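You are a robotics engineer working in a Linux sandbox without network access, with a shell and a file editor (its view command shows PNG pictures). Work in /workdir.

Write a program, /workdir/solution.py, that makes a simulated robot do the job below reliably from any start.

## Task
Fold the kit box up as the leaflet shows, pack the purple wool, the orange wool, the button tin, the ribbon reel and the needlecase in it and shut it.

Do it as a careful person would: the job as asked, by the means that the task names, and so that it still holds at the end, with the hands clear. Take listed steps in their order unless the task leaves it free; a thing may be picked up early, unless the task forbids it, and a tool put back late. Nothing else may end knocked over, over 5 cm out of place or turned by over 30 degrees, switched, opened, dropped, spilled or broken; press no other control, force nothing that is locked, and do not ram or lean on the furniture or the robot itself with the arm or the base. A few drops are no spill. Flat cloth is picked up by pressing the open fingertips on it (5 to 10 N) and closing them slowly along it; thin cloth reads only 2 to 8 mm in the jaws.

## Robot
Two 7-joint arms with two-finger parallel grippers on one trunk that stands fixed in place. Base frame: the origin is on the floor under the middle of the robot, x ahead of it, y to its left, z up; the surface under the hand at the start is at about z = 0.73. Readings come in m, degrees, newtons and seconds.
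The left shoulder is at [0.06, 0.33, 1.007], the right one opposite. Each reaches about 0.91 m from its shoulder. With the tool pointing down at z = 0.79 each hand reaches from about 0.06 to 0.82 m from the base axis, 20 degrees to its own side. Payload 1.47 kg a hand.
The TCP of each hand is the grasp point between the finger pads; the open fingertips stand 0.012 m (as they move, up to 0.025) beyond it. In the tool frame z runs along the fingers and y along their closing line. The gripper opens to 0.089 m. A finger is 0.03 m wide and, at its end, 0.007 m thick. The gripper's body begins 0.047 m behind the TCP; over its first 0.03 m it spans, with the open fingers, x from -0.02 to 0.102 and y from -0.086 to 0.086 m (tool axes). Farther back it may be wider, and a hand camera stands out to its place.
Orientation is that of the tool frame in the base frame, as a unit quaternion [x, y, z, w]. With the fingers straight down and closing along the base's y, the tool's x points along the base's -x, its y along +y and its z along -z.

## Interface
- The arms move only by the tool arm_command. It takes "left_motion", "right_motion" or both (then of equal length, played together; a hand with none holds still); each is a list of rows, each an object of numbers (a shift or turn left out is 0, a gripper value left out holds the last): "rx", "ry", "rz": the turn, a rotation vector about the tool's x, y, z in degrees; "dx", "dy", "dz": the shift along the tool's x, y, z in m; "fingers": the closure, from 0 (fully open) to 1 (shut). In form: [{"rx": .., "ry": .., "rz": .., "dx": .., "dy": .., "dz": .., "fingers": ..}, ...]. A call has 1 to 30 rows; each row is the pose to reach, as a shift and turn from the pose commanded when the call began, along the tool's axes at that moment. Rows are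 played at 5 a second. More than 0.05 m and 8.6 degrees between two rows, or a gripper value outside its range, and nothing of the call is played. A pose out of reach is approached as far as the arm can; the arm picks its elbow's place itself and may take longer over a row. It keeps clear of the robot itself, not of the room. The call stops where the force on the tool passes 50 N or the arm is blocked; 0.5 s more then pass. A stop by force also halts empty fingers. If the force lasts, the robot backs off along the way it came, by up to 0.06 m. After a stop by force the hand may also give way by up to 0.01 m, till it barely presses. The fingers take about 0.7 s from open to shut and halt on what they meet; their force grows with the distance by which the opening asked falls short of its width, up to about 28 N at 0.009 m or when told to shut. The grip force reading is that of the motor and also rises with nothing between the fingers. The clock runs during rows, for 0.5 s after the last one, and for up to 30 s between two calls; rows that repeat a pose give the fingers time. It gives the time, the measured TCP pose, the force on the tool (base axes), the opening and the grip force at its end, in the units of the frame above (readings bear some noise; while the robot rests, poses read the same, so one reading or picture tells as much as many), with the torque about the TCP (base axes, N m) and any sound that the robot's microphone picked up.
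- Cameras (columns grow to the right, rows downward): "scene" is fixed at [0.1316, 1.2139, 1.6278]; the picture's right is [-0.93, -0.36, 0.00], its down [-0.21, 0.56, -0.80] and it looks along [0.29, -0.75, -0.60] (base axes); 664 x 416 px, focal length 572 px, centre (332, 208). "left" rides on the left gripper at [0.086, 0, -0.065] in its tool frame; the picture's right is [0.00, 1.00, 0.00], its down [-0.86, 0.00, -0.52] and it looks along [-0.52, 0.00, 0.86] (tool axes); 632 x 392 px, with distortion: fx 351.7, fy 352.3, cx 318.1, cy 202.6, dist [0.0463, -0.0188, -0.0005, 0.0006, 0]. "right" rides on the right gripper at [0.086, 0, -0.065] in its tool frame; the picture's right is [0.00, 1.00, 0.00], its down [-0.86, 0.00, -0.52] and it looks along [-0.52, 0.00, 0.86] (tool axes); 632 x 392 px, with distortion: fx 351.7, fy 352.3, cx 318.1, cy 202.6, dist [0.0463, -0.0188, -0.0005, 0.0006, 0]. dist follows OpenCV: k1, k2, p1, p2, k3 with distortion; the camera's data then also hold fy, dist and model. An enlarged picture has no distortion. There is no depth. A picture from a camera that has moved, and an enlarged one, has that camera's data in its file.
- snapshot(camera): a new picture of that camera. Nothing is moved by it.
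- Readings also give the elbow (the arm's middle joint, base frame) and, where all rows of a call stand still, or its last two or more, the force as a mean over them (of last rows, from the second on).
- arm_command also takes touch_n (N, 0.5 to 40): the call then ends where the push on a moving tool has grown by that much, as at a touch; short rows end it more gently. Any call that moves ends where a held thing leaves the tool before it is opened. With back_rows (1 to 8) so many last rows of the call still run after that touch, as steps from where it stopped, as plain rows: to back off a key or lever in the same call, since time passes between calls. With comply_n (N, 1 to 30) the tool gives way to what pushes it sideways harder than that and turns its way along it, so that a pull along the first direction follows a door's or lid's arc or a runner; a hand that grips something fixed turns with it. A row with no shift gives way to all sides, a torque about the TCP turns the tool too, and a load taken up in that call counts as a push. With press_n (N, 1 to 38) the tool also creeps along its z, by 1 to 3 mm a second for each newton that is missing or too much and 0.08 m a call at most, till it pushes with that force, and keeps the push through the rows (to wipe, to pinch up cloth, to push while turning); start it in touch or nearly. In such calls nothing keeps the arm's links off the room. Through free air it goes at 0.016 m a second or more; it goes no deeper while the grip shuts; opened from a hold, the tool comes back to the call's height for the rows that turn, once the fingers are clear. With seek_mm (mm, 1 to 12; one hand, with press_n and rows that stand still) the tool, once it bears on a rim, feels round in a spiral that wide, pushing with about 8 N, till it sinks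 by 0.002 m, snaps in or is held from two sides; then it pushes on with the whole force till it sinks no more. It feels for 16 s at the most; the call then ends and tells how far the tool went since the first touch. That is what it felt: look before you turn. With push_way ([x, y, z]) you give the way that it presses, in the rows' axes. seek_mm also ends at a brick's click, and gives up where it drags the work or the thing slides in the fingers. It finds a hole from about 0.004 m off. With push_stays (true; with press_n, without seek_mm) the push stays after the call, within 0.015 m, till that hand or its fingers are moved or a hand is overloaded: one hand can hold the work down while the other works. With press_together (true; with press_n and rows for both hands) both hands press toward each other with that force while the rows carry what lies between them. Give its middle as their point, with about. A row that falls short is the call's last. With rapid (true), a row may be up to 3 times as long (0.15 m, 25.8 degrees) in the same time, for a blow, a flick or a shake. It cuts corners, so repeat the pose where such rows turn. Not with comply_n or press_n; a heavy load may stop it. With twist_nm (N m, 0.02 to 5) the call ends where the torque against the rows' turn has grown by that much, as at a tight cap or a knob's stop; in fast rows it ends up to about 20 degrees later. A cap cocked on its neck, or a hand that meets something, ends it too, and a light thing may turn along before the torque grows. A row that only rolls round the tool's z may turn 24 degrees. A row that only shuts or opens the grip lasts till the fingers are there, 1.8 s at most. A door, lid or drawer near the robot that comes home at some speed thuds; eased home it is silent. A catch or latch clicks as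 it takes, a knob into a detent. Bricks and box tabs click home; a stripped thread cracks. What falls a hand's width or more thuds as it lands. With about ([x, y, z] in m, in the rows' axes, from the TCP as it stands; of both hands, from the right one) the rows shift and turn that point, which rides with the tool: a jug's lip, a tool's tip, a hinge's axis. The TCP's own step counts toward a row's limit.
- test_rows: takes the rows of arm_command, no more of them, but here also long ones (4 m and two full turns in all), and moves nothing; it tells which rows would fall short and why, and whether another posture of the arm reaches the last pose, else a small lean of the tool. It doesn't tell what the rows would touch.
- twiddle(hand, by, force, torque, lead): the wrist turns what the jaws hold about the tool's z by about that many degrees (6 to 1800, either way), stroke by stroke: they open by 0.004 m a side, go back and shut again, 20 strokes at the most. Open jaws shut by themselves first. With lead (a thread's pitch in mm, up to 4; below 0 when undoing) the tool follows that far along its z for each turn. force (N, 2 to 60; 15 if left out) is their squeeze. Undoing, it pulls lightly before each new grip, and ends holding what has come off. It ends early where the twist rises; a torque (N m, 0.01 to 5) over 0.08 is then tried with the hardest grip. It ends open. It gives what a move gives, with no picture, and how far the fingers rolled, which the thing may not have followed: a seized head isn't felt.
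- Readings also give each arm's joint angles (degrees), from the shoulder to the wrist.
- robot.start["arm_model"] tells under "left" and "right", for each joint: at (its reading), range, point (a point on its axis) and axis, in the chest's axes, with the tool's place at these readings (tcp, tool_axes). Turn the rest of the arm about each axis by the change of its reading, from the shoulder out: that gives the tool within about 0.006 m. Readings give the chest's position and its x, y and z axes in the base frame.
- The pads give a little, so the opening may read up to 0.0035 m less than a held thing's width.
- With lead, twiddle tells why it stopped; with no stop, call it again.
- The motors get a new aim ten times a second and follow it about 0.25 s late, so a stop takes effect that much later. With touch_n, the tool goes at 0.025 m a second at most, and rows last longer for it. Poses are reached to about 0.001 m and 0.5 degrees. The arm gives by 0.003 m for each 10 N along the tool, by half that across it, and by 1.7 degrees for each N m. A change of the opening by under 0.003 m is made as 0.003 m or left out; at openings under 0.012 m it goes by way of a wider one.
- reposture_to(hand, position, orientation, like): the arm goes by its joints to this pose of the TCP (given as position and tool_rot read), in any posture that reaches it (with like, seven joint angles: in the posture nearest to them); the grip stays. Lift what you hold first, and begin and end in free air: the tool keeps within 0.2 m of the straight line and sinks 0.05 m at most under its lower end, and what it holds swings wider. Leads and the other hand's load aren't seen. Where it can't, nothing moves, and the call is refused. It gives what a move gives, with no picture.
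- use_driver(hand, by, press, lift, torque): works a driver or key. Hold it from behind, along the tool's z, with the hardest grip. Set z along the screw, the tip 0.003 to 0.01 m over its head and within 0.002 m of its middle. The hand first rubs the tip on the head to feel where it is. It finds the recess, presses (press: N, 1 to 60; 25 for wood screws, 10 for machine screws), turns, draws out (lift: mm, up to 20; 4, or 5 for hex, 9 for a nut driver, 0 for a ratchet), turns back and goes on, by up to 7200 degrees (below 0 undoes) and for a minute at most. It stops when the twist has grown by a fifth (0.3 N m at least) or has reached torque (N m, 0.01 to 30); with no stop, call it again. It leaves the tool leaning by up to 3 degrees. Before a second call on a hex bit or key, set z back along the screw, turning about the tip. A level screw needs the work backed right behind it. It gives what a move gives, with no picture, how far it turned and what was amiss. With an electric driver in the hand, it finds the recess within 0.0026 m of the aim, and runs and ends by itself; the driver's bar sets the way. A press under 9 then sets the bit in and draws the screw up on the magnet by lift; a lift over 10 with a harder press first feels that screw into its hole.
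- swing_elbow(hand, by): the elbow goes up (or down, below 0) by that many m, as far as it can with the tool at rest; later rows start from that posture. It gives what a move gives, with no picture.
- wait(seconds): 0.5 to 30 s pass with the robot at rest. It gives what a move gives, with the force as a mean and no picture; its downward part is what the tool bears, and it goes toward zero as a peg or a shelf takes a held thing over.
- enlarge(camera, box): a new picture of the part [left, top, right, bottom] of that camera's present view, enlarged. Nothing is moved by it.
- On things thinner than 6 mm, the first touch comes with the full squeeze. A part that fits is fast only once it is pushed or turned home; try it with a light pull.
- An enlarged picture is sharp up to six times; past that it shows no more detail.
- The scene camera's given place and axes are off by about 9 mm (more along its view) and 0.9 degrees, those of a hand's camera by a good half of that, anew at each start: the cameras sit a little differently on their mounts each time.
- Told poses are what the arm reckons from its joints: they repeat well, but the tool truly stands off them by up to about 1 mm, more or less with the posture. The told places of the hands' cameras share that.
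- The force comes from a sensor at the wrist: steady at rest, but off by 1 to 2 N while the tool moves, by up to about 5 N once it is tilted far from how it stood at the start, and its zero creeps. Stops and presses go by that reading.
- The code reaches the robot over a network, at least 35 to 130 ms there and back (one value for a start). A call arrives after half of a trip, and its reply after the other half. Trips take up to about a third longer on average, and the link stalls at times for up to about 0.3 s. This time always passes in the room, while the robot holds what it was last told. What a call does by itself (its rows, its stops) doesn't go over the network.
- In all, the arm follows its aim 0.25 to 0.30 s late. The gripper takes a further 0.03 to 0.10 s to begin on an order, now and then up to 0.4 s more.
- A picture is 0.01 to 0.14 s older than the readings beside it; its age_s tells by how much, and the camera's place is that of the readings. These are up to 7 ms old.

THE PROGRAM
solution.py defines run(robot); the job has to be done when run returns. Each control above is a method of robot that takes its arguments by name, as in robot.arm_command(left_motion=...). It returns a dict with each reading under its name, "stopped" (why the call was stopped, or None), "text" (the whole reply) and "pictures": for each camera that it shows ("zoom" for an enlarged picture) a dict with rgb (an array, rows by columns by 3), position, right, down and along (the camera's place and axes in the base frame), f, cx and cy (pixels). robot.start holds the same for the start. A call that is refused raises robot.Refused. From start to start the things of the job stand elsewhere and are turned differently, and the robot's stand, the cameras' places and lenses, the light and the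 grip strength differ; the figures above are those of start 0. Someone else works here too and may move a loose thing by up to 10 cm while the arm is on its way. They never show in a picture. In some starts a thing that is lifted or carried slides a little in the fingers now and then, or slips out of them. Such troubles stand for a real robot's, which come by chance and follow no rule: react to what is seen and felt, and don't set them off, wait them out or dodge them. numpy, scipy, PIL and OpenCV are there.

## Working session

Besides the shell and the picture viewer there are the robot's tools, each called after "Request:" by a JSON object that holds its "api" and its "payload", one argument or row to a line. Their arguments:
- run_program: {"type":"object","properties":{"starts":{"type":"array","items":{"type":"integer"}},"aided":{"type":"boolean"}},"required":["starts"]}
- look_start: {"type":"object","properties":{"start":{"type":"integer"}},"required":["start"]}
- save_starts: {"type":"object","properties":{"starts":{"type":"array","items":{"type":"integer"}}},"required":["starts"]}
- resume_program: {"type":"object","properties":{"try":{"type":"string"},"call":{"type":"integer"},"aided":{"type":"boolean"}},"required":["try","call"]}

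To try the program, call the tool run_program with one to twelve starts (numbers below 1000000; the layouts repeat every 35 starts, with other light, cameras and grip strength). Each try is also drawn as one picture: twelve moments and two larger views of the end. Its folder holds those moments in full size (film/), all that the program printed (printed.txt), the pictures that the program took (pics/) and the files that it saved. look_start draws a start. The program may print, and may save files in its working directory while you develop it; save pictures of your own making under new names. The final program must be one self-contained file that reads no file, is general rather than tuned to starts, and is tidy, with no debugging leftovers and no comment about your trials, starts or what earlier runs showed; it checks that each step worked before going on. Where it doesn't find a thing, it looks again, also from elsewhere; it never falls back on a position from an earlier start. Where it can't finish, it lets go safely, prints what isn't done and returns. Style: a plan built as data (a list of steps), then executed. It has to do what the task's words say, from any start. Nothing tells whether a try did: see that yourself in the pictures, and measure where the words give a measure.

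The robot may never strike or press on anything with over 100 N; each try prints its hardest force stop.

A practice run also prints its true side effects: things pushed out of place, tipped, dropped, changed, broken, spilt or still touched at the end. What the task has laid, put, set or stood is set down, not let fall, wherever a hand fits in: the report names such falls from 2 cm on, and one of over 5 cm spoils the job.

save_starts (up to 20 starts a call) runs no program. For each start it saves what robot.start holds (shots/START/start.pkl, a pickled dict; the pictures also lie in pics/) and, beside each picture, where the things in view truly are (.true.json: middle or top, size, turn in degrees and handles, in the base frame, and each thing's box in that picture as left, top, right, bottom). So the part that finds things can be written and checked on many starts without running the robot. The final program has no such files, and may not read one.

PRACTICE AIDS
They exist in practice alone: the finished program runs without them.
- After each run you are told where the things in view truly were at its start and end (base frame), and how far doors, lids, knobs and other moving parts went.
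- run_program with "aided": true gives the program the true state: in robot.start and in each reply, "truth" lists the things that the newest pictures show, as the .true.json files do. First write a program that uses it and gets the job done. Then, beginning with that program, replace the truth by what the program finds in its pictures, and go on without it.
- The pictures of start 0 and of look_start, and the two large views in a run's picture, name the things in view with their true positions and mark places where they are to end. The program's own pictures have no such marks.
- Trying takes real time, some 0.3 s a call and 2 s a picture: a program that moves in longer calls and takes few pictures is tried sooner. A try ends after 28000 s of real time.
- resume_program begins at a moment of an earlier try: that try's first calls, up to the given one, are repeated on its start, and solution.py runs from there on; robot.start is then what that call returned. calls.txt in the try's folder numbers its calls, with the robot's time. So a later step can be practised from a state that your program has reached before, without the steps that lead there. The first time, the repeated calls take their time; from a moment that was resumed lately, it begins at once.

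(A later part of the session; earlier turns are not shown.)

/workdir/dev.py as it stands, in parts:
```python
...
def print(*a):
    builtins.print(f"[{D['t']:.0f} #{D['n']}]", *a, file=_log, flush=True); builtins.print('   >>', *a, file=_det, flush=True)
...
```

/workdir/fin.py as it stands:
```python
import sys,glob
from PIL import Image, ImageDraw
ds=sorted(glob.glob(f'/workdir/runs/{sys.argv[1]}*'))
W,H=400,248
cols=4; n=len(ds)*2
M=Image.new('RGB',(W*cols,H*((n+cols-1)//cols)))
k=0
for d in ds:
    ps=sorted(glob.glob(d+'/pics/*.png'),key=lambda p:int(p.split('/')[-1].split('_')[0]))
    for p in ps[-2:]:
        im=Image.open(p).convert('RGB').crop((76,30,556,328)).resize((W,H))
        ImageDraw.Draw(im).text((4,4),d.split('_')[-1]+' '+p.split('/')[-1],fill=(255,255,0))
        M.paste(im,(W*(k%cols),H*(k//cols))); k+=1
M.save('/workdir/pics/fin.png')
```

```bash
cd /workdir && cmp solution.py final_154.py && echo same && python3 fin.py 154; ls -la pics/fin.png; wc -l solution.py; grep -nE "open\(|pickle|truth|imwrite|\.save\(|np\.load|imread" solution.py | head
```

```text
same
-rw-r--r-- 1 agent agent 2895431 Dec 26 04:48 pics/fin.png
1380 solution.py
```

View /workdir/pics/fin.png

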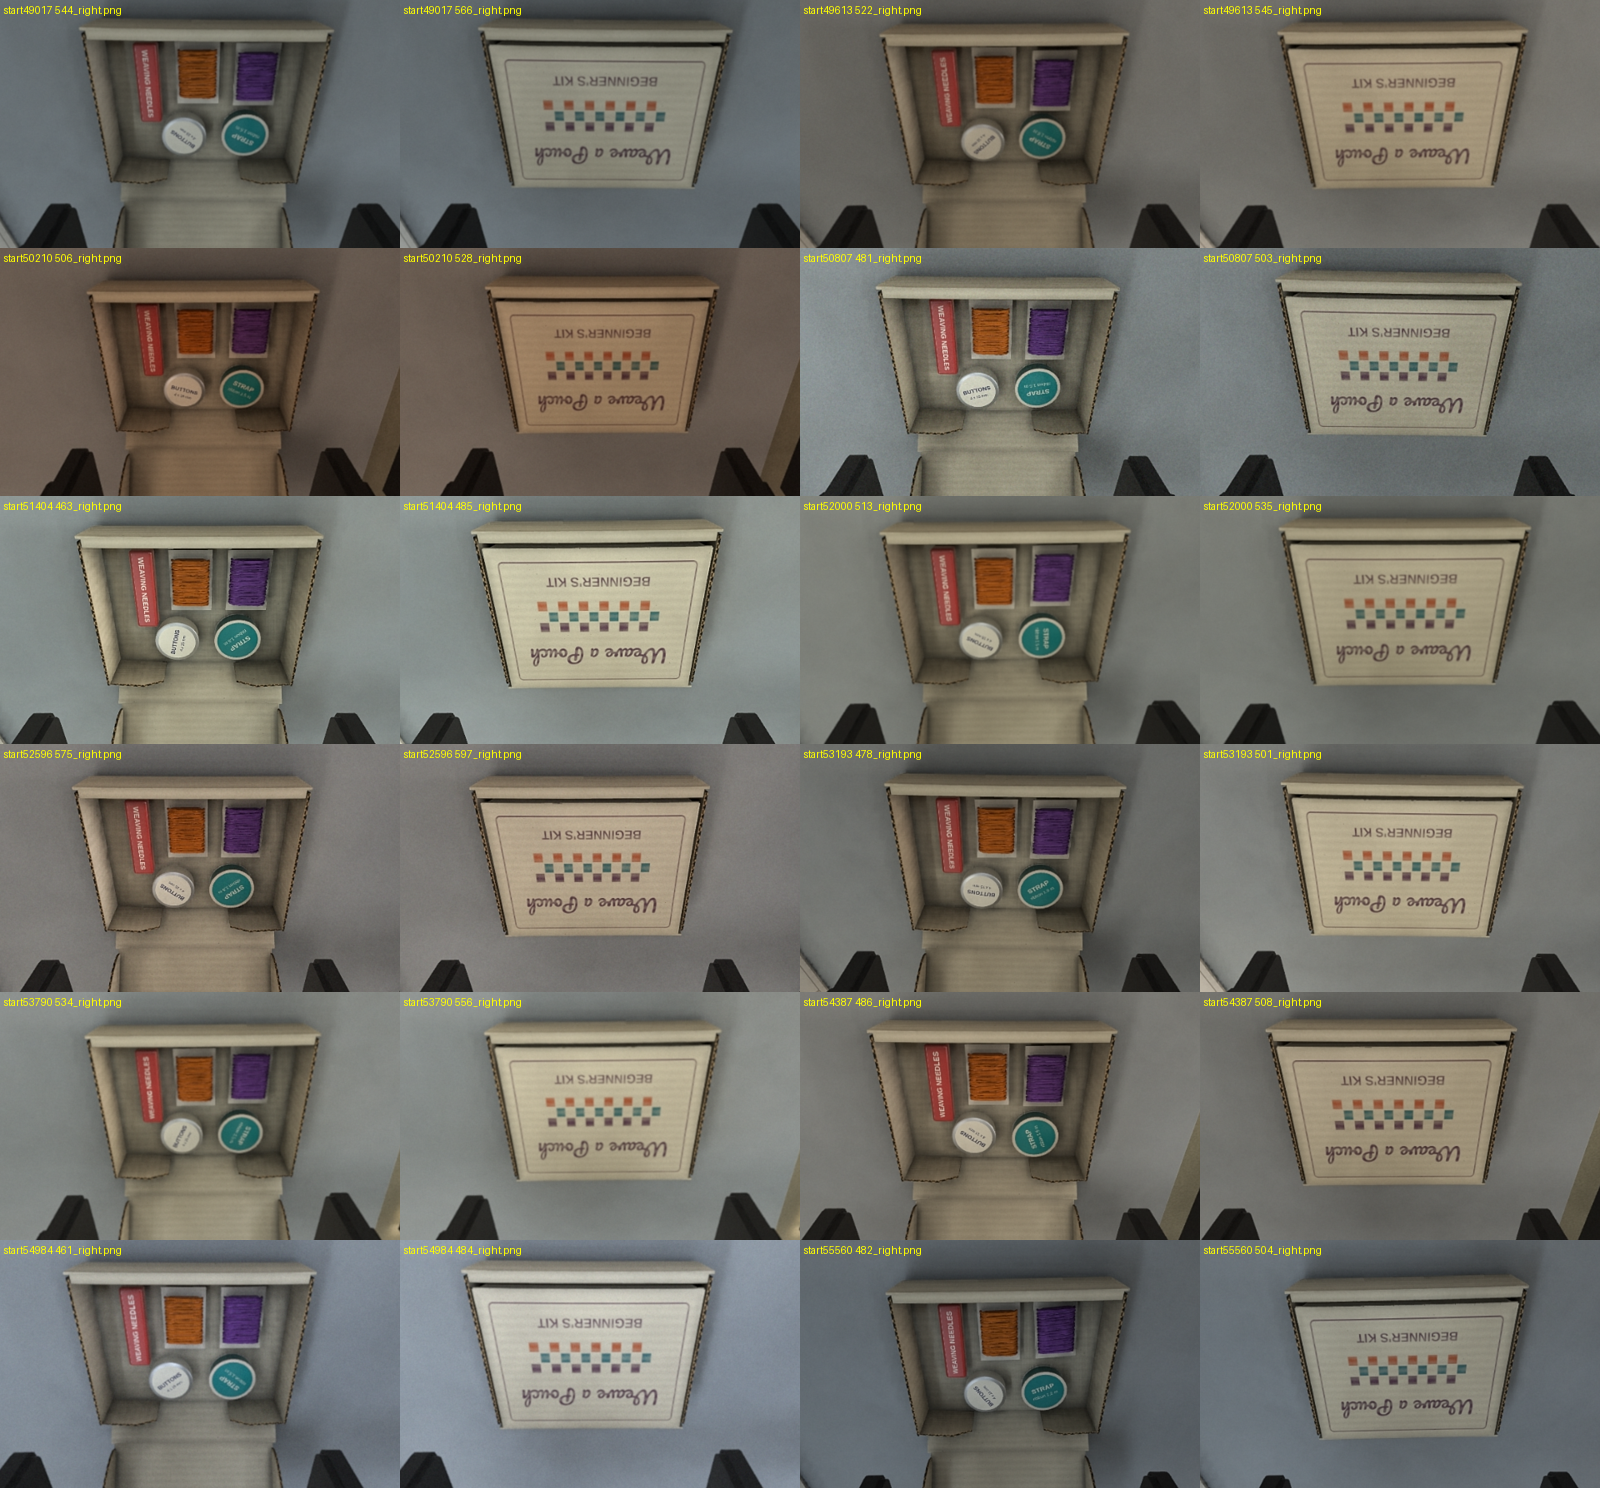

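```bash
cd /workdir && for d in runs/154_*; do echo "== $d"; grep -n "" $d/printed.txt | cut -c1-160 | head -30; done; grep -n "not in the grip" -B40 -A12 solution.py | head -150
```

```text
== runs/154_start49017
1:make room for folding: the purple wool is not in the grip
2:pack the orange wool: the orange wool is not in the grip
3:The box is folded, packed and shut.
== runs/154_start49613
1:make room for folding: the orange wool is not in the grip
2:pack the purple wool: the purple wool is not in the grip
3:The box is folded, packed and shut.
== runs/154_start50210
1:pack the button tin: the button tin is not in the grip
2:pack the ribbon reel: the ribbon reel is not in the grip
3:The box is folded, packed and shut.
== runs/154_start50807
1:The box is folded, packed and shut.
== runs/154_start51404
1:The box is folded, packed and shut.
== runs/154_start52000
1:The box is folded, packed and shut.
== runs/154_start52596
1:make room for folding: the orange wool is not in the grip
2:pack the purple wool: the purple wool is not in the grip
3:pack the button tin: the button tin is not in the grip
4:pack the needlecase: the needlecase is not in the grip
5:The box is folded, packed and shut.
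== runs/154_start53193
1:pack the needlecase: the needlecase is not in the grip
2:The box is folded, packed and shut.
== runs/154_start53790
1:fold the left wing: the crease stands at -6 degrees
2:The box is folded, packed and shut.
== runs/154_start54387
1:pack the ribbon reel: the ribbon reel is not in the grip
2:The box is folded, packed and shut.
== runs/154_start54984
1:The box is folded, packed and shut.
== runs/154_start55560
1:pack the button tin: the button tin is not in the grip
2:The box is folded, packed and shut.
595-
596-
597-def pin(job, hand, contact, force):
598-    """Sets the shut fingertips down on the box and leaves them pressing."""
599-    job.arms.travel(hand, raised(contact, 7))
600-    job.arms.go(hand, raised(contact, -2), step=2, dwell=1)
601-    job.arms.press(hand, DOWN, force, 9, push_stays=True, comply_n=1)
602-    job.arms.sync(hand)
603-    if job.arms.force(hand)[2] < force / 2:
604-        raise Trouble('the box is not held down')
605-
606-
607-def unpin(job, hand):
608-    job.arms.sync(hand)
609-    job.arms.press(hand, DOWN, 1, 6, comply_n=1)
610-    job.arms.sync(hand)
611-
612-
613-def take_hold(job, hold):
614-    """Steadies the box in the given way, or leaves it free."""
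615-    arms = job.arms
616-    if job.hold is hold:
617-        return
618-    if job.hold:
619-        hand, force, job.hold = job.hold.hand, job.hold.force, None
620-        if force:
621-            unpin(job, hand)
622-        else:
623-            arms.fingers(hand, 30)
624-        arms.rise(hand, 130)
625-    if hold:
626-        spot, camera = hold.watch
627-        arms.travel(other(hold.hand), view(job.box, spot, tool(camera), 330), clearance(job))
628-        if hold.force:
629-            pin(job, hold.hand, pose(job.box, (*hold.spot, CARD), hold.rot, 0, DOWN, (15, 6)), hold.force)
630-        else:
631-            arms.travel(hold.hand, pose(job.box, (*hold.spot, 22), hold.rot, 30))
632-            arms.go(hold.hand, pose(job.box, (*hold.spot, 22), hold.rot), dwell=2)
633-        job.hold, expected = hold, job.box
634-        if not hold.force and not 7 < arms.opening(hold.hand) < 13:
635:            raise Trouble('the front wall is not in the grip')
636-        look_at_box(job)
637-        if not job.box.near(expected, 15, 6):
638-            raise Trouble('the box has moved')
639-
640-
641-# ---------------------------------------------------------------- the things
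642-
643-TABLE_VIEWS = [view(ROOM, spot, reaching(camera, 25), distance) for spot, camera, distance in (
644-    ((630, -80), 80, 500), ((740, -200), 45, 480), ((770, -120), 0, 480), ((560, -120), 0, 520),
645-    ((520, 120), 45, 480), ((400, -100), 45, 480))]
646-SLOTS = {'purple wool': (-46, -26), 'orange wool': (9, -26), 'button tin': (21, 38), 'ribbon reel': (-42, 37),
647-         'needlecase': (56, -18.5)}
--
686-    return np.linalg.norm(fingers[:, None] - neighbours, axis=2).min() < 9 or (abs(off_wall(job, fingers)) < 12).any()
687-
688-
689-def choose_grasp(job, name):
690-    """The plainest grasp that is in reach and has room: upright and across the thing, if that can be."""
691-    place, (length, width) = job.things[name], THINGS[name][:2]
692-    outward = bearing(place.origin - SHOULDER['right']) - place.yaw
693-    if length == width:
694-        ways = [(abs(askew) / 10, outward + askew, width) for askew in range(-75, 91, 15)]
695-    else:
696-        ways = [(abs(askew), askew, width) for askew in range(-30, 31, 10)] + [(length - 25, 90, length)]
697-    options = []
698-    for cost, camera, span in ways:
699-        for lean in (0, 15, 25, 35, 45, 55):
700-            usual = outward if lean else -10 - place.yaw
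701-            grasp = Grasp(usual + wrap(camera - usual, 180), lean, span)
702-            strain = max(0.0, stretch('right', raised(grip_pose(place, grasp), 30)) - EASY_STRETCH + 8)
703-            options.append((cost + lean + 8 * strain + 100 * crowded(job, name, grasp), grasp))
704-    return min(options)[1]
705-
706-
707-def approach(job, name):
708-    """Brings the right hand close before a thing, measures where it lies now and gives the grasp for it."""
709-    for _ in range(4):
710-        before, grasp = job.things[name], choose_grasp(job, name)
711-        target = grip_pose(before, grasp)
712-        job.arms.travel('right', Pose(target.position - target.rot.apply(UP * 110), target.rot, WIDEST), 100)
713-        place = find_thing(job.arms.look('right'), name, before.origin, 150)
714-        if not place:
715-            survey(job, [name])
716-            continue
717-        job.things[name] = Frame(*place.origin[:2], before.yaw + wrap(place.yaw - before.yaw, 180))
718-        if job.things[name].near(before, 25, 15):
719-            return grasp
720-    raise Trouble(f'the {name} is not to be seen')
721-
722-
723-def check_grip(job):
724-    name, grasp = job.carried
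725-    if not grasp.width - 6 < job.arms.opening('right') < grasp.width + 9:
726:        raise Trouble(f'the {name} is not in the grip')
727-
728-
729-def lower_fingers(arms, target):
730-    """A stretched arm can be stopped with nothing in its way, so the fingers go on for as long as they gain ground."""
731-    short = np.inf
732-    while short > 4:
733-        with suppress(Trouble):
734-            arms.go('right', target, step=5, touch=4)
735-        before, short = short, np.linalg.norm(arms.aim['right'].position - target.position)
736-        if short > max(4, before - 3):
737-            raise Trouble('the fingers cannot get down to the table')
738-
--
1147-    """Tabs that rest beside their slots are loosened by lifting the squeezed walls a little and letting them go."""
1148-    arms = job.arms
1149-    if job.rolled:
1150-        iron_top(job)
1151-    if arms.clicks < 2:
1152-        roll_inner_wall(job)
1153-        seat_tabs(job)
1154-    for lift in (8, 9, 11):
1155-        if arms.clicks >= 2 or arms.go('right', *astride_front(job, (-73, 5, 30)), step=5, touch=4):
1156-            break
1157-        seat_tabs(job, (-73, 5, 0), (-73, lift, 0), (-73, lift, 13), (-73, lift, 0))
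1158-    arms.rise('right', 130)
1159-    if arms.clicks < 2:
1160-        raise Trouble('the tabs have not clicked home')
1161-    job.folds.update({name: 90 for name in ('front', 'top', 'inner', ('side', 1), ('side', -1), ('ear', 1, -1),
1162-                                            ('ear', -1, -1))})
1163-
1164-
1165-def tipped(box, start, pivot, angle):
1166-    """A pose turned about a line along u through the pivot (v, z), so that what lies behind the pivot rises."""
1167-    turn, centre = Rotation.from_rotvec(box.rot.apply((angle, 0, 0)), degrees=True), box.out((0, *pivot))
1168-    return Pose(centre + turn.apply(start.position - centre), turn * start.rot, start.opening)
1169-
1170-
1171-def raise_back(job):
1172-    """The right hand tilts the tray so that the left one can take the lid by its end and stand the back wall up."""
1173-    arms, box, level, begin = job.arms, job.box, job.arms.aim['right'], job.folds.get('back', 0)
1174-    tilts = np.linspace(max(35 - begin, 0), 0, 8)
1175-
1176-    def on_lid(angle, tilt=0, opening=0, v=250):
1177-        flat = pose(box, (0, v, CARD / 2), tool(0, 0, 90), opening)
1178-        return tipped(box, tipped(box, flat, BACK_CREASE, angle), FRONT_EDGE, tilt)
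1179-
1180-    arms.travel('left', on_lid(begin - 3, tilts[0], 70, 345), 230)
1181-    arms.go('right', *(tipped(box, level, FRONT_EDGE, tilt) for tilt in tilts[::-1]), dwell=2)
1182-    arms.go('left', on_lid(begin - 3, tilts[0], 70), dwell=1)
1183-    arms.go('left', on_lid(begin - 3, tilts[0]), dwell=2)
1184-    if not 1 < arms.opening('left') < 6:
1185-        arms.go('left', on_lid(begin, tilts[0], 70), on_lid(begin, tilts[0], 70, 345))
1186-        arms.go('right', *(tipped(box, level, FRONT_EDGE, tilt) for tilt in tilts), dwell=1)
1187:        raise Trouble('the lid is not in the grip')
1188-    arms.move(left=[on_lid(35 - tilt, tilt) for tilt in tilts],
```

```bash
cd /workdir && ls runs/154_start52596; head -5 runs/154_start52596/calls.txt | cut -c1-300; wc -l runs/154_start52596/calls.txt
```

```text
calls.txt
film
film.png
pics
printed.txt
solution.py
1 3.9 s reposture_to
2 4.9 s arm_command
3 9.0 s reposture_to
4 10.0 s arm_command
5 10.0 s snapshot
545 runs/154_start52596/calls.txt
```

```bash
cd /workdir && sed -n 738,880p solution.py; ls runs/154_start52596/pics | wc -l; ls runs/154_start52596/pics | grep png | tr '\n' ' '
```

```text
def pick_up(job, name, grasp):
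    arms, opened = job.arms, grip_pose(job.things[name], grasp)._replace(opening=min(grasp.width + 28, WIDEST))
    arms.go('right', raised(opened, 55), step=45)
    lower_fingers(arms, opened)
    arms.fingers('right', grasp.width - 10)
    job.carried = name, grasp
    check_grip(job)
    carry(job, raised(opened, 26), step=9)


def carry(job, *route, step=25):
    for target in route:
        job.arms.go('right', target._replace(opening=job.arms.aim['right'].opening), step=step)
        check_grip(job)


def set_down(job, target, spread):
    """Lowers the held thing till it bears, and lets go."""
    arms = job.arms
    touched = arms.go('right', raised(target, -6)._replace(opening=arms.aim['right'].opening), step=4, touch=3)
    if not touched or arms.aim['right'].position[2] > target.position[2] + 22:
        raise Trouble(f'the {job.carried[0]} found no rest')
    arms.fingers('right', min(arms.opening('right') + spread, WIDEST))
    job.carried = None
    arms.rise('right', 130)


def put_back(job):
    """Returns a thing that is still in the fingers to where it was taken from."""
    arms, (name, grasp) = job.arms, job.carried
    target = grip_pose(job.things[name], grasp)._replace(opening=arms.aim['right'].opening)
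    arms.sync('right')
    if arms.opening('right') > target.opening + 3:
        if np.linalg.norm((arms.aim['right'].position - target.position)[:2]) > 5:
            arms.travel('right', raised(target, 26), 90)
        set_down(job, target, 20)


def in_the_way(job, points, margin=0):
    """For each point, whether a thing that lay there would be met by the box or by the hands at work on it."""
    def within(frame, half, front):
        u, v, _ = frame.into(points).T
        return (np.abs(u) < half + margin) & (front - margin < v) & (v < 360 + margin)

    if job.folds:
        zones = [(job.box, 180, -170)]
    else:
        zones = [(WORK, 235, -170), (WORK, 150, -250)]
        zones += [(frame, *zone) for frame in slide(job.box, WORK) for zone in ((195, -190), (150, -230))]
    return np.any([within(*zone) for zone in zones], 0)


def put_aside(job, name, shots):
    """Moves a thing to the nearest spot that the pictures show bare and that is out of the way and in easy reach."""
    grasp = approach(job, name)
    place, spots = job.things[name], grid((480, -120), 240, 10, 0).reshape(-1, 3)
    distance = np.linalg.norm((spots - SHOULDER['right'])[:, :2], axis=1)
    free = np.any([bare_table(shot, spots, 42) for shot in shots], 0) & ~in_the_way(job, spots, 10)
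    free &= (300 + 4 * grasp.lean < distance) & (distance < 680)
    for neighbour in set(job.things) - {name}:
        free &= np.linalg.norm(spots - job.things[neighbour].origin, axis=1) > 85
    if not free.any():
        raise Trouble(f'there is no room to put the {name} aside')
    spot = min(spots[free], key=lambda spot: np.linalg.norm(spot - place.origin))
    swing = bearing(spot - SHOULDER['right']) - bearing(place.origin - SHOULDER['right'])
    goal = Frame(*spot[:2], place.yaw + swing)
    pick_up(job, name, grasp)
    target = grip_pose(goal, grasp)
    if job.folds and off_wall(job, np.linspace(place.origin, goal.origin)).min() < 30:
        carry(job, raised(job.arms.aim['right'], 40), raised(target, 66))
    carry(job, raised(target, 26))
    set_down(job, target, 20)
    job.things[name] = Frame(*spot[:2], goal.yaw if THINGS[name][0] > THINGS[name][1] else 0)


def make_room(job):
    job.arms.travel('left', PARKED['left'])
    for _ in range(len(THINGS) + 2):
        shots = survey(job, THINGS)
        obstacles = [name for name, place in job.things.items() if in_the_way(job, place.origin[None])[0]]
        if not obstacles:
            return
        put_aside(job, min(obstacles, key=lambda name: job.things[name].origin[1]), shots)
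    raise Trouble('things still lie in the way')


def packed(job, name, shot):
    """Whether a picture shows a thing in the box, clear of the strips that the lid's wings and flap will need."""
    place = find_thing(shot, name, job.box.origin, 150, CARD)
    if not place:
        return False
    job.things[name] = place
    u, v, _ = job.box.into(footprint(name, place)).T
    return abs(u).max() < 88 and -64 < v.min() and v.max() < 74


def pack(job, name):
    def over_box(spot, height):
        return pose(job.box, (*spot, 4 + height), tool(-90), grasp.width)

    job.arms.travel('left', PARKED['left'], clearance(job))
    if packed(job, name, look_at_box(job)):
        return
    grasp = approach(job, name)
    if packed(job, name, job.arms.look('right')):
        return
    if grasp.lean or grasp.width != THINGS[name][1]:
        put_aside(job, name, survey(job, [name]))
        grasp = approach(job, name)
    pick_up(job, name, grasp)
    u, v, _ = job.box.into(job.things[name].origin)
    if v > -135:
        carry(job, raised(job.arms.aim['right'], 40), over_box(np.clip((u, v), -150, 150), 66))
    else:
        carry(job, over_box((SLOTS[name][0], -135), 26), over_box((SLOTS[name][0], -135), 64))
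    carry(job, over_box(SLOTS[name], 64))
    set_down(job, over_box(SLOTS[name], CARD), 6)
    job.things[name] = Frame(*job.box.out((*SLOTS[name], 0))[:2], job.box.yaw + 90)
    if not packed(job, name, look_at_box(job)):
        raise Trouble(f'the {name} does not lie well in the box')


def check_contents(job):
    shot = look_at_box(job)
    for name in [name for name in THINGS if not packed(job, name, shot)]:
        pack(job, name)


# ---------------------------------------------------------------- the flat blank

# Each notch: its tip, and the outward normals of its two edges.
NOTCHES = {'right': ((-93.3, -133.2), ((0, -1), (-1, 0))), 'left': ((99.6, 129.2), ((0, 1), (0.743, -0.669)))}
# Each view: the v of the spot looked at, the camera's bearing and the lean.
FIRST_VIEWS = {'left': ((150, 0, 25), (-20, 0, 25), (64, -90, 15), (64, 90, 0))}
FULL_VIEWS = {'right': ((-50, -94, 0), (-100, 0, 25), (20, 80, 30)),
              'left': ((64, -90, 20), (190, 0, 25), (-60, 0, 25), (30, 86, 0))}


def find_blank(job):
    job.arms.travel('right', PARKED['right'])
    first = job.box.out((0, 64, 0))[:2] if job.box else (540, 240)
164
000_left.png 000_right.png 000_scene.png 006_left.png 009_left.png 012_left.png 015_left.png 019_left.png 025_right.png 029_right.png 043_right.png 048_left.png 068_left.png 088_left.png 092_right.png 096_right.png 099_right.png 105_left.png 109_left.png 111_left.png 114_left.png 123_left.png 139_left.png 156_left.png 165_right.png 176_right.png 186_right.png 205_right.png 239_left.png 249_left.png 259_left.png 272_left.png 278_left.png 289_left.png 300_left.png 313_left.png 326_left.png 335_left.png 346_left.png 353_right.png 356_right.png 357_right.png 377_right.png 380_right.png 381_right.png 395_right.png 398_right.png 400_right.png 401_right.png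 415_right.png 418_right.png 421_right.png 422_right.png 426_right.png 429_right.png 445_right.png 448_right.png 452_right.png 453_right.png 457_right.png 460_right.png 473_right.png 486_right.png 490_right.png 493_right.png 494_right.png 507_right.png 510_right.png 513_right.png 514_right.png 519_right.png 522_right.png 532_right.png 546_right.png 550_right.png 554_right.png 557_right.png 558_right.png 571_right.png 573_right.png 575_right.png 597_right.png 
```

```bash
cd /workdir && cat > seq.py <<'E'
import sys,glob,os
for d in sorted(glob.glob('runs/154_*')):
    L=[l.split() for l in open(d+'/calls.txt')]
    s=''.join({'arm_command':'a','snapshot':'|S|','reposture_to':'R','test_rows':'t','enlarge':'E'}.get(l[3],'?') for l in L)
    print(d[-5:], 'early:', s[18:62]); print('      late :', s[-260:])
E
python3 seq.py; sed -n 395,470p runs/154_start52596/calls.txt | tr '\n' ';'
```

```text
49017 early: |S|Ra|S|RaRa|S|Ra|S|aaaaaaaaaRa|S|Ra|S|aaaaa
      late : aaaaaRa|S|aaRaaa|S|Ra|S||S|aaaaaaaaaaaa|S|aa|S|Ra|S||S|aa|S|a|S|aaaaaaaaa|S|aaaaaaaaaaaaa|S|Ra|S|aRa|S||S|aaaaaaaaaaaa|S|aa|S|Ra|S||S|aaaaaaaaaaaa|S|aa|S|Ra|S||S|aaaaaaaaaaaa|S|aa|S|Ra|S||S|aa|S|a|S|aaaaaaaaa|S|aaaaaaaaaaaa|S|a|S|a|S|Raaaaaaaaaaaaaaaaaaa|S|aRa
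49613 early: |S|Ra|S|RaRa|S|Ra|S|aaaaaaaaaaaaRa|S|Ra|S|aa
      late : aaaaaRa|S|aaaaaaaa|S|RaaaaaaRa|S|aaRaaa|S|a|S||S|aaaaaaaaaaaaaaaaa|S|a|S||S|aaaaaaaaaaaa|S|aa|S|Ra|S||S|aaaaaaaaaaaa|S|aa|S|Ra|S||S|aaaaaaaaaaaa|S|aa|S|Ra|S||S|aRa|S|Ra|S|aaaaaaaaa|S|aaaaaaaaaaaa|S|aa|S|Ra|S||S|aaaaaaaaaaaa|S|a|S|a|S|Raaaaaaaaaaaaaaaaaaa|S|aRa
50210 early: |S|Ra|S|RaRa|S|Raa|S|aaRaaaaaaaaaRa|S|aRa|S|
      late : aaaaaaa|S|aa|S|Ra|S||S|aaaaaaaaaaaa|S|aa|S|Ra|S||S|aaaaaaaaRa|S|Ra|S|a|S||S|aRa|S|Ra|S|aaaaaaaaa|S|aaaaaaaaaaaa|S|aa|S|Ra|S||S|aRa|S|Ra|S|aaaaaaaaa|S|aaaaaaaaaaaa|S|Ra|S|aRa|S|a|S||S|aaaaaaaaaaaa|S|aa|S|Ra|S||S|aaaaaaaaaaaa|S|a|S|a|S|Raaaaaaaaaaaaaaaaaaa|S|aRa
50807 early: |S|Ra|S|RaRa|S|Ra|S|aaaaaaaaaRa|S|Raa|S|aaRa
      late : |S|aaaaaaaaaaaaaa|S|RaaaaaaaaRa|S|aaaaaaaa|S|RaaaaaaRa|S|aaRaaa|S|Ra|S||S|aRa|S|Ra|S|aaaaaaaaaRa|S|aaaaaaaaaaaa|S|aa|S|Ra|S||S|aaaaaaaaaaaa|S|aa|S|Ra|S||S|aaaaaaaaaaaa|S|aa|S|Ra|S||S|aaaaaaaaaaaa|S|aa|S|Ra|S||S|aaaaaaaaaaaa|S|a|S|a|S|Raaaaaaaaaaaaaaaaaaa|S|aRa
51404 early: |S|Ra|S|RaRa|S|Ra|S|aaaaaaaaaRa|S|Raa|S|RaaR
      late : aaaaaa|S|aaaaaaaaaaaaa|S|RaaaaaaaaRa|S|aaaaaaaa|S|RaaaaaaRa|S|aaRaaa|S|a|S||S|aaaaaaaaaaaa|S|aa|S|Ra|S||S|aa|S|a|S|aaaaaaaaa|S|aaaaaaaaaaaa|S|aa|S|Ra|S||S|aaaaaaaaaaaa|S|aa|S|Ra|S||S|aaaaaaaaaaaa|S|aa|S|Ra|S||S|aaaaaaaaaaaa|S|a|S|a|S|Raaaaaaaaaaaaaaaaaaa|S|aRa
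52000 early: |S|Ra|S|RaRa|S|Ra|S|aaaaaaaaaRa|S|Ra|S|aaaaa
      late : aaaaaaaRa|S|aaaaaaaa|S|RaaaaaaRa|S|aaRaaa|S|a|S||S|aaaaaaaaaaaa|S|aa|S|Ra|S||S|aa|S|a|S|aaaaaaaaa|S|aaaaaaaaaaaa|S|aa|S|Ra|S||S|aaaaaaaaaaaa|S|aa|S|Ra|S||S|aaaaaaaaaaaa|S|aa|S|Ra|S||S|aRa|S|Ra|S|aaaaaaaaa|S|a|S|aaaaaaaaaaaa|S|a|S|a|S|Raaaaaaaaaaaaaaaaaaa|S|aRa
52596 early: |S|Ra|S|RaRa|S|Ra|S|aaaaaaaaRa|S|Raa|S|RaaRa
      late : S|aaaaaaaaaaaa|S|aa|S|Ra|S||S|aRa|S|Ra|S|aaaaaaaaaaaaRa|S|Ra|S|aRa|S||S|aRa|S|Ra|S|aaaaaaaaaRa|S|aaaaaaaaaaaa|S|aa|S|Ra|S||S|aaaaaaaaaaaa|S|aa|S|Ra|S||S|aRa|S|Ra|S|aaaaaaaaa|S|aaaaaaaaaaaaa|S|Ra|S|aRa|S|Ra|S||S|aaaaaaaaaaaa|S|a|S|a|S|Raaaaaaaaaaaaaaaaaaa|S|aRa
53193 early: |S|Ra|S|RaRa|S|Ra|S|aaaaaaaaaRa|S|Raa|S|RaaR
      late : aaaaaaa|S|RaaaaaaaaRa|S|aaaaaaaa|S|RaaaaaaRa|S|aaRaaa|S|a|S||S|aaaaaaaaaaaa|S|aa|S|a|S||S|aaaaaaaaaaaa|S|aa|S|Ra|S||S|aaaaaaaaaaaa|S|aa|S|Ra|S||S|aaaaaaaaaaaa|S|aa|S|Ra|S||S|aa|S|a|S|aaaaaaaaRa|S|Ra|S|aRa|S||S|aaaaaaaaaaaa|S|a|S|a|S|Raaaaaaaaaaaaaaaaaaaa|S|aRa
53790 early: |S|Ra|S|RaRa|S|Ra|S|aaaaaaaaaRa|S|a|S|aaaaaa
      late : aaaaa|S|aaaaaaaaaaaa|S|RaaaaaaaaRa|S|aaaaaaaa|S|RaaaaaaRa|S|aaRaaa|S|Ra|S||S|aaaaaaaaaaaa|S|aa|S|a|S||S|aaaaaaaaaaaa|S|aa|S|Ra|S||S|aaaaaaaaaaaa|S|aa|S|Ra|S||S|aRa|S|Ra|S|aaaaaaaaa|S|aaaaaaaaaaaa|S|aa|S|Ra|S||S|aaaaaaaaaaaa|S|a|S|a|S|Raaaaaaaaaaaaaaaaaaa|S|aRa
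54387 early: |S|Ra|S|RaRa|S|Ra|S|aaaaaaaaaRa|S|Raa|S|aaRa
      late : aaaaRa|S|aaaaaaaa|S|RaaaaaaRa|S|aaRaaa|S|Ra|S||S|aaaaaaaaaaaa|S|aa|S|a|S||S|aaaaaaaaaaaa|S|aa|S|Ra|S||S|aRa|S|Ra|S|aaaaaaaaa|S|aaaaaaaaaaaa|S|aa|S|Ra|S||S|aaaaaaaaaaaaa|S|Ra|S|a|S||S|aaaaaaaaaaaa|S|aa|S|Ra|S||S|aaaaaaaaaaaa|S|a|S|a|S|Raaaaaaaaaaaaaaaaaaa|S|aRa
54984 early: |S|Ra|S|RaRa|S|Raa|S|aaRaaaaaaaaRa|S|aRa|S|R
      late : aaaaaaRa|S|aaaaaaaa|S|RaaaaaaRa|S|aaRaaa|S|Ra|S||S|aaaaaaaaaaaa|S|aa|S|Ra|S||S|aaaaaaaaaaaa|S|aa|S|Ra|S||S|aRa|S|Ra|S|aaaaaaaaa|S|aaaaaaaaaaaa|S|aa|S|Ra|S||S|aaaaaaaaaaaa|S|aa|S|Ra|S||S|aRa|S|Ra|S|aaaaaaaaaRa|S|aaaaaaaaaaaa|S|a|S|a|S|Raaaaaaaaaaaaaaaaaaa|S|aRa
55560 early: |S|Ra|S|RaRa|S|Ra|S|aaaaaaaaaRa|S|Raa|S|RaaR
      late : aaaaaaRa|S|aaaaaaaa|S|RaaaaaaRa|S|aaRaaa|S|Ra|S||S|aaaaaaaaaaaa|S|aa|S|Ra|S||S|aaaaaaaaaaaa|S|aa|S|Ra|S||S|aaaaaaaaRa|S|Ra|S|a|S||S|aaaaaaaaaaaa|S|aa|S|Ra|S||S|aRa|S|Ra|S|aaaaaaaaa|S|aaaaaaaaaaaa|S|aa|S|Ra|S||S|aaaaaaaaaaaa|S|a|S|a|S|Raaaaaaaaaaaaaaaaaaa|S|aRa
395 729.8 s snapshot;396 733.5 s reposture_to;397 734.9 s arm_command;398 734.9 s snapshot;399 736.4 s arm_command;400 739.1 s reposture_to;401 740.6 s arm_command;402 740.6 s snapshot;403 740.8 s snapshot;404 742.2 s arm_command;405 745.6 s reposture_to;406 746.6 s arm_command;407 746.7 s snapshot;408 750.3 s reposture_to;409 751.7 s arm_command;410 751.8 s snapshot;411 753.8 s arm_command;412 757.3 s arm_command;413 759.5 s arm_command;414 760.7 s arm_command;415 762.3 s arm_command;416 764.5 s arm_command;417 766.3 s arm_command;418 767.7 s arm_command;419 769.1 s arm_command;420 771.6 s reposture_to;421 773.0 s arm_command;422 773.1 s snapshot;423 774.2 s arm_command;424 777.0 s arm_command;425 778.7 s arm_command;426 779.9 s arm_command;427 783.5 s arm_command;428 784.5 s arm_command;429 786.5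 s arm_command;430 790.5 s arm_command;431 791.9 s arm_command;432 793.4 s arm_command;433 795.0 s arm_command;434 796.3 s arm_command;435 796.4 s snapshot;436 798.0 s arm_command;437 798.9 s arm_command;438 799.0 s snapshot;439 803.0 s reposture_to;440 804.4 s arm_command;441 804.5 s snapshot;442 804.5 s snapshot;443 805.7 s arm_command;444 808.5 s arm_command;445 810.2 s arm_command;446 811.4 s arm_command;447 815.2 s arm_command;448 816.2 s arm_command;449 818.4 s arm_command;450 822.4 s arm_command;451 823.8 s arm_command;452 825.2 s arm_command;453 826.7 s arm_command;454 828.2 s arm_command;455 828.3 s snapshot;456 829.8 s arm_command;457 830.8 s arm_command;458 830.8 s snapshot;459 835.2 s reposture_to;460 836.5 s arm_command;461 836.6 s snapshot;462 836.7 s snapshot;463 838.3 s arm_command;464 840.0 s reposture_to;465 841.0 s arm_command;466 841.1 s snapshot;467 842.8 s reposture_to;468 844.2 s arm_command;469 844.3 s snapshot;470 845.5 s arm_command;
```

```bash
cd /workdir && sed -n 1290,1380p solution.py; grep -n "def go" -A45 solution.py | head -120
```

```text
            step=3, dwell=1)
    arms.move(left=[astride(ajar) for ajar in (20, 16, 12)],
              right=[on_flap(ajar, 90 + ajar, 7, 1) for ajar in (20, 16, 12)], step=2, dwell=1)
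    arms.go('right', in_front(-80, 60, 1), in_front(-110, 90, 10), step=8)
    arms.go('left', astride(6), astride(-1), step=4, turn=1.5, dwell=10)
    arms.go('left', astride(4), astride(10, 88), step=4, turn=2, dwell=1)
    arms.rise('left', 130)
    arms.travel('left', PARKED['left'])
    if not is_shut(job):
        job.folds.update(SPRUNG)
        raise Trouble('the lid has not stayed shut')


def is_shut(job):
    """Whether the lid lies level in a new picture and hides all that is packed."""
    job.folds.update(back=90, lid=90, flap=90)
    with suppress(Trouble):
        shot = look_at_box(job)
        showing = sum(packed(job, name, shot) for name in THINGS)
        return showing < 2 and likeliest_fold(shot, job.box, job.folds, 'lid') >= 80
    return False


def park(job):
    for hand in HANDS:
        job.arms.travel(hand, PARKED[hand])


# ---------------------------------------------------------------- the plan

Step = namedtuple('Step', 'what hold action arguments', defaults=[()])
SIDES = (('right', 1), ('left', -1))
PLAN = [
    Step('find the flat box', None, find_blank),
    Step('measure the blank where it lies', None, calibrate, [FIRST_VIEWS]),
    Step('make room for folding', None, make_room),
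    Step('lay the blank square', None, square_blank),
    Step('measure the blank at the work place', None, calibrate, [FULL_VIEWS]),
    *(Step(f'raise the {name} side', BASE_BY_RIGHT, raise_side, [side]) for name, side in SIDES),
    *(Step(f'turn in the {name} front ear', BASE_BY_LEFT, turn_ear, [side, -1]) for name, side in SIDES),
    Step('raise the front wall', BASE_BY_LEFT, raise_front),
    Step('roll the front wall over and lock it', BASE_BY_LEFT, lock_front),
    *(Step(f'turn in the {name} back ear', FRONT_WALL, turn_ear, [side, 1]) for name, side in SIDES),
    Step('raise the back wall', FRONT_WALL, raise_back),
    Step('lay the lid back', FRONT_WALL, lay_lid_back),
    *(Step(f'fold the {name} wing', LID, fold_wing, [side]) for name, side in SIDES),
    Step('fold the flap', LID, fold_flap),
    Step('stand the lid up again', TRAY, stand_lid_up),
    *(Step(f'pack the {name}', None, pack, [name]) for name in THINGS),
    Step('see that all is packed', None, check_contents),
    Step('shut the lid', None, shut),
    Step('take the hands clear', None, park),
]
ATTEMPTS = 7


def let_go(job):
    """Sets down what is carried and brings both hands up clear of the box, the steadying one last."""
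    arms = job.arms
    if job.carried:
        with suppress(Trouble):
            put_back(job)
        job.carried = None
    for hand in HANDS if job.hold and job.hold.hand == 'right' else HANDS[::-1]:
        with suppress(Trouble):
            if job.hold and hand == job.hold.hand:
                take_hold(job, None)
            arms.sync(hand)
            arms.fingers(hand, min(max(arms.aim[hand].opening, arms.opening(hand) + 10), WIDEST))
            arms.rise(hand, 200)


def carry_out(job, step):
    for _ in range(ATTEMPTS):
        try:
            take_hold(job, step.hold)
            step.action(job, *step.arguments)
            return True
        except Trouble as trouble:
            print(f'{step.what}: {trouble}')
            let_go(job)
    return False


def run(robot):
    job = Job(robot)
    for number, step in enumerate(PLAN):
        if not carry_out(job, step):
            print('Not done:', '; '.join(step.what for step in PLAN[number:]))
            return
    print('The box is folded, packed and shut.')
493:    def go(self, hand, *route, **manner):
494-        return self.move(**manner, **{hand: route})
495-
496-    def fingers(self, hand, opening, dwell=2):
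497-        self.go(hand, self.aim[hand]._replace(opening=opening), dwell=dwell)
498-
499-    def press(self, hand, way, force, rows, **options):
500-        """Creeps along a way in the room till the hand pushes with that force.  The aim does not follow the creep."""
501-        push_way = self.aim[hand].rot.inv().apply(way / np.linalg.norm(way))
502-        self.play({hand: [self.aim[hand]] * rows}, press_n=force, push_way=push_way.tolist(), **options)
503-
504-    def rise(self, hand, height):
505-        """Goes up till the TCP is at least that far over the table."""
506-        if self.aim[hand].position[2] < TABLE + height - 1:
507-            self.go(hand, aloft(hand, self.aim[hand], height), step=45, dwell=1)
508-            self.sync(hand)
509-
510-    def swing(self, hand, target, height):
511-        """Goes high over a pose by the joints, ending with the elbow up.  Where no way is found, it only rises."""
512-        heading = bearing(target.position - SHOULDER[hand]) * (1 if hand == 'right' else -1)
513-        self.rise(hand, height)
514-        for end in (aloft(hand, target, height), aloft(hand, target, height + 80)):
515-            with suppress(Trouble):
516-                self.reply = self.call('reposture_to', hand=hand, position=(end.position / 1000).tolist(),
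517-                                       orientation=end.rot.as_quat().tolist(), like=[heading, 20, 0, 85, 0, 60, 0])
518-                break
519-        self.sync(hand)
520-
521-    def travel(self, hand, target, height=130.0):
522-        """Goes to a pose by way of free air, at least that far over the table."""
523-        if turn_between(self.aim[hand].rot, target.rot) > 50:
524-            self.swing(hand, target, max(height, 230.0))
525-        self.rise(hand, height)
526-        self.go(hand, raised(target, max(0.0, TABLE + height - target.position[2])), target, step=45)
527-
528-
529-# ---------------------------------------------------------------- keeping track
530-
531-WORK = Frame(480, 168, -4)
532-PARKED = {'left': pose(ROOM, (380, 420, 260), tool(0), WIDEST), 'right': pose(ROOM, (420, -200, 260), tool(0), WIDEST)}
533-
534-# The hand that steadies the box: where it presses and how hard (None: it grips), and how the other one looks on.
535-Hold = namedtuple('Hold', 'hand spot rot force watch')
536-BASE_BY_RIGHT = Hold('right', (0, -53), tool(-90, 0, -30), 35, ((0, 30), 90))
537-BASE_BY_LEFT = Hold('left', (0, 50), tool(90, 0, 25), 30, ((0, -50), -90))
538-FRONT_WALL = Hold('right', (0, -73), tool(0), None, ((0, 90), 90))
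```

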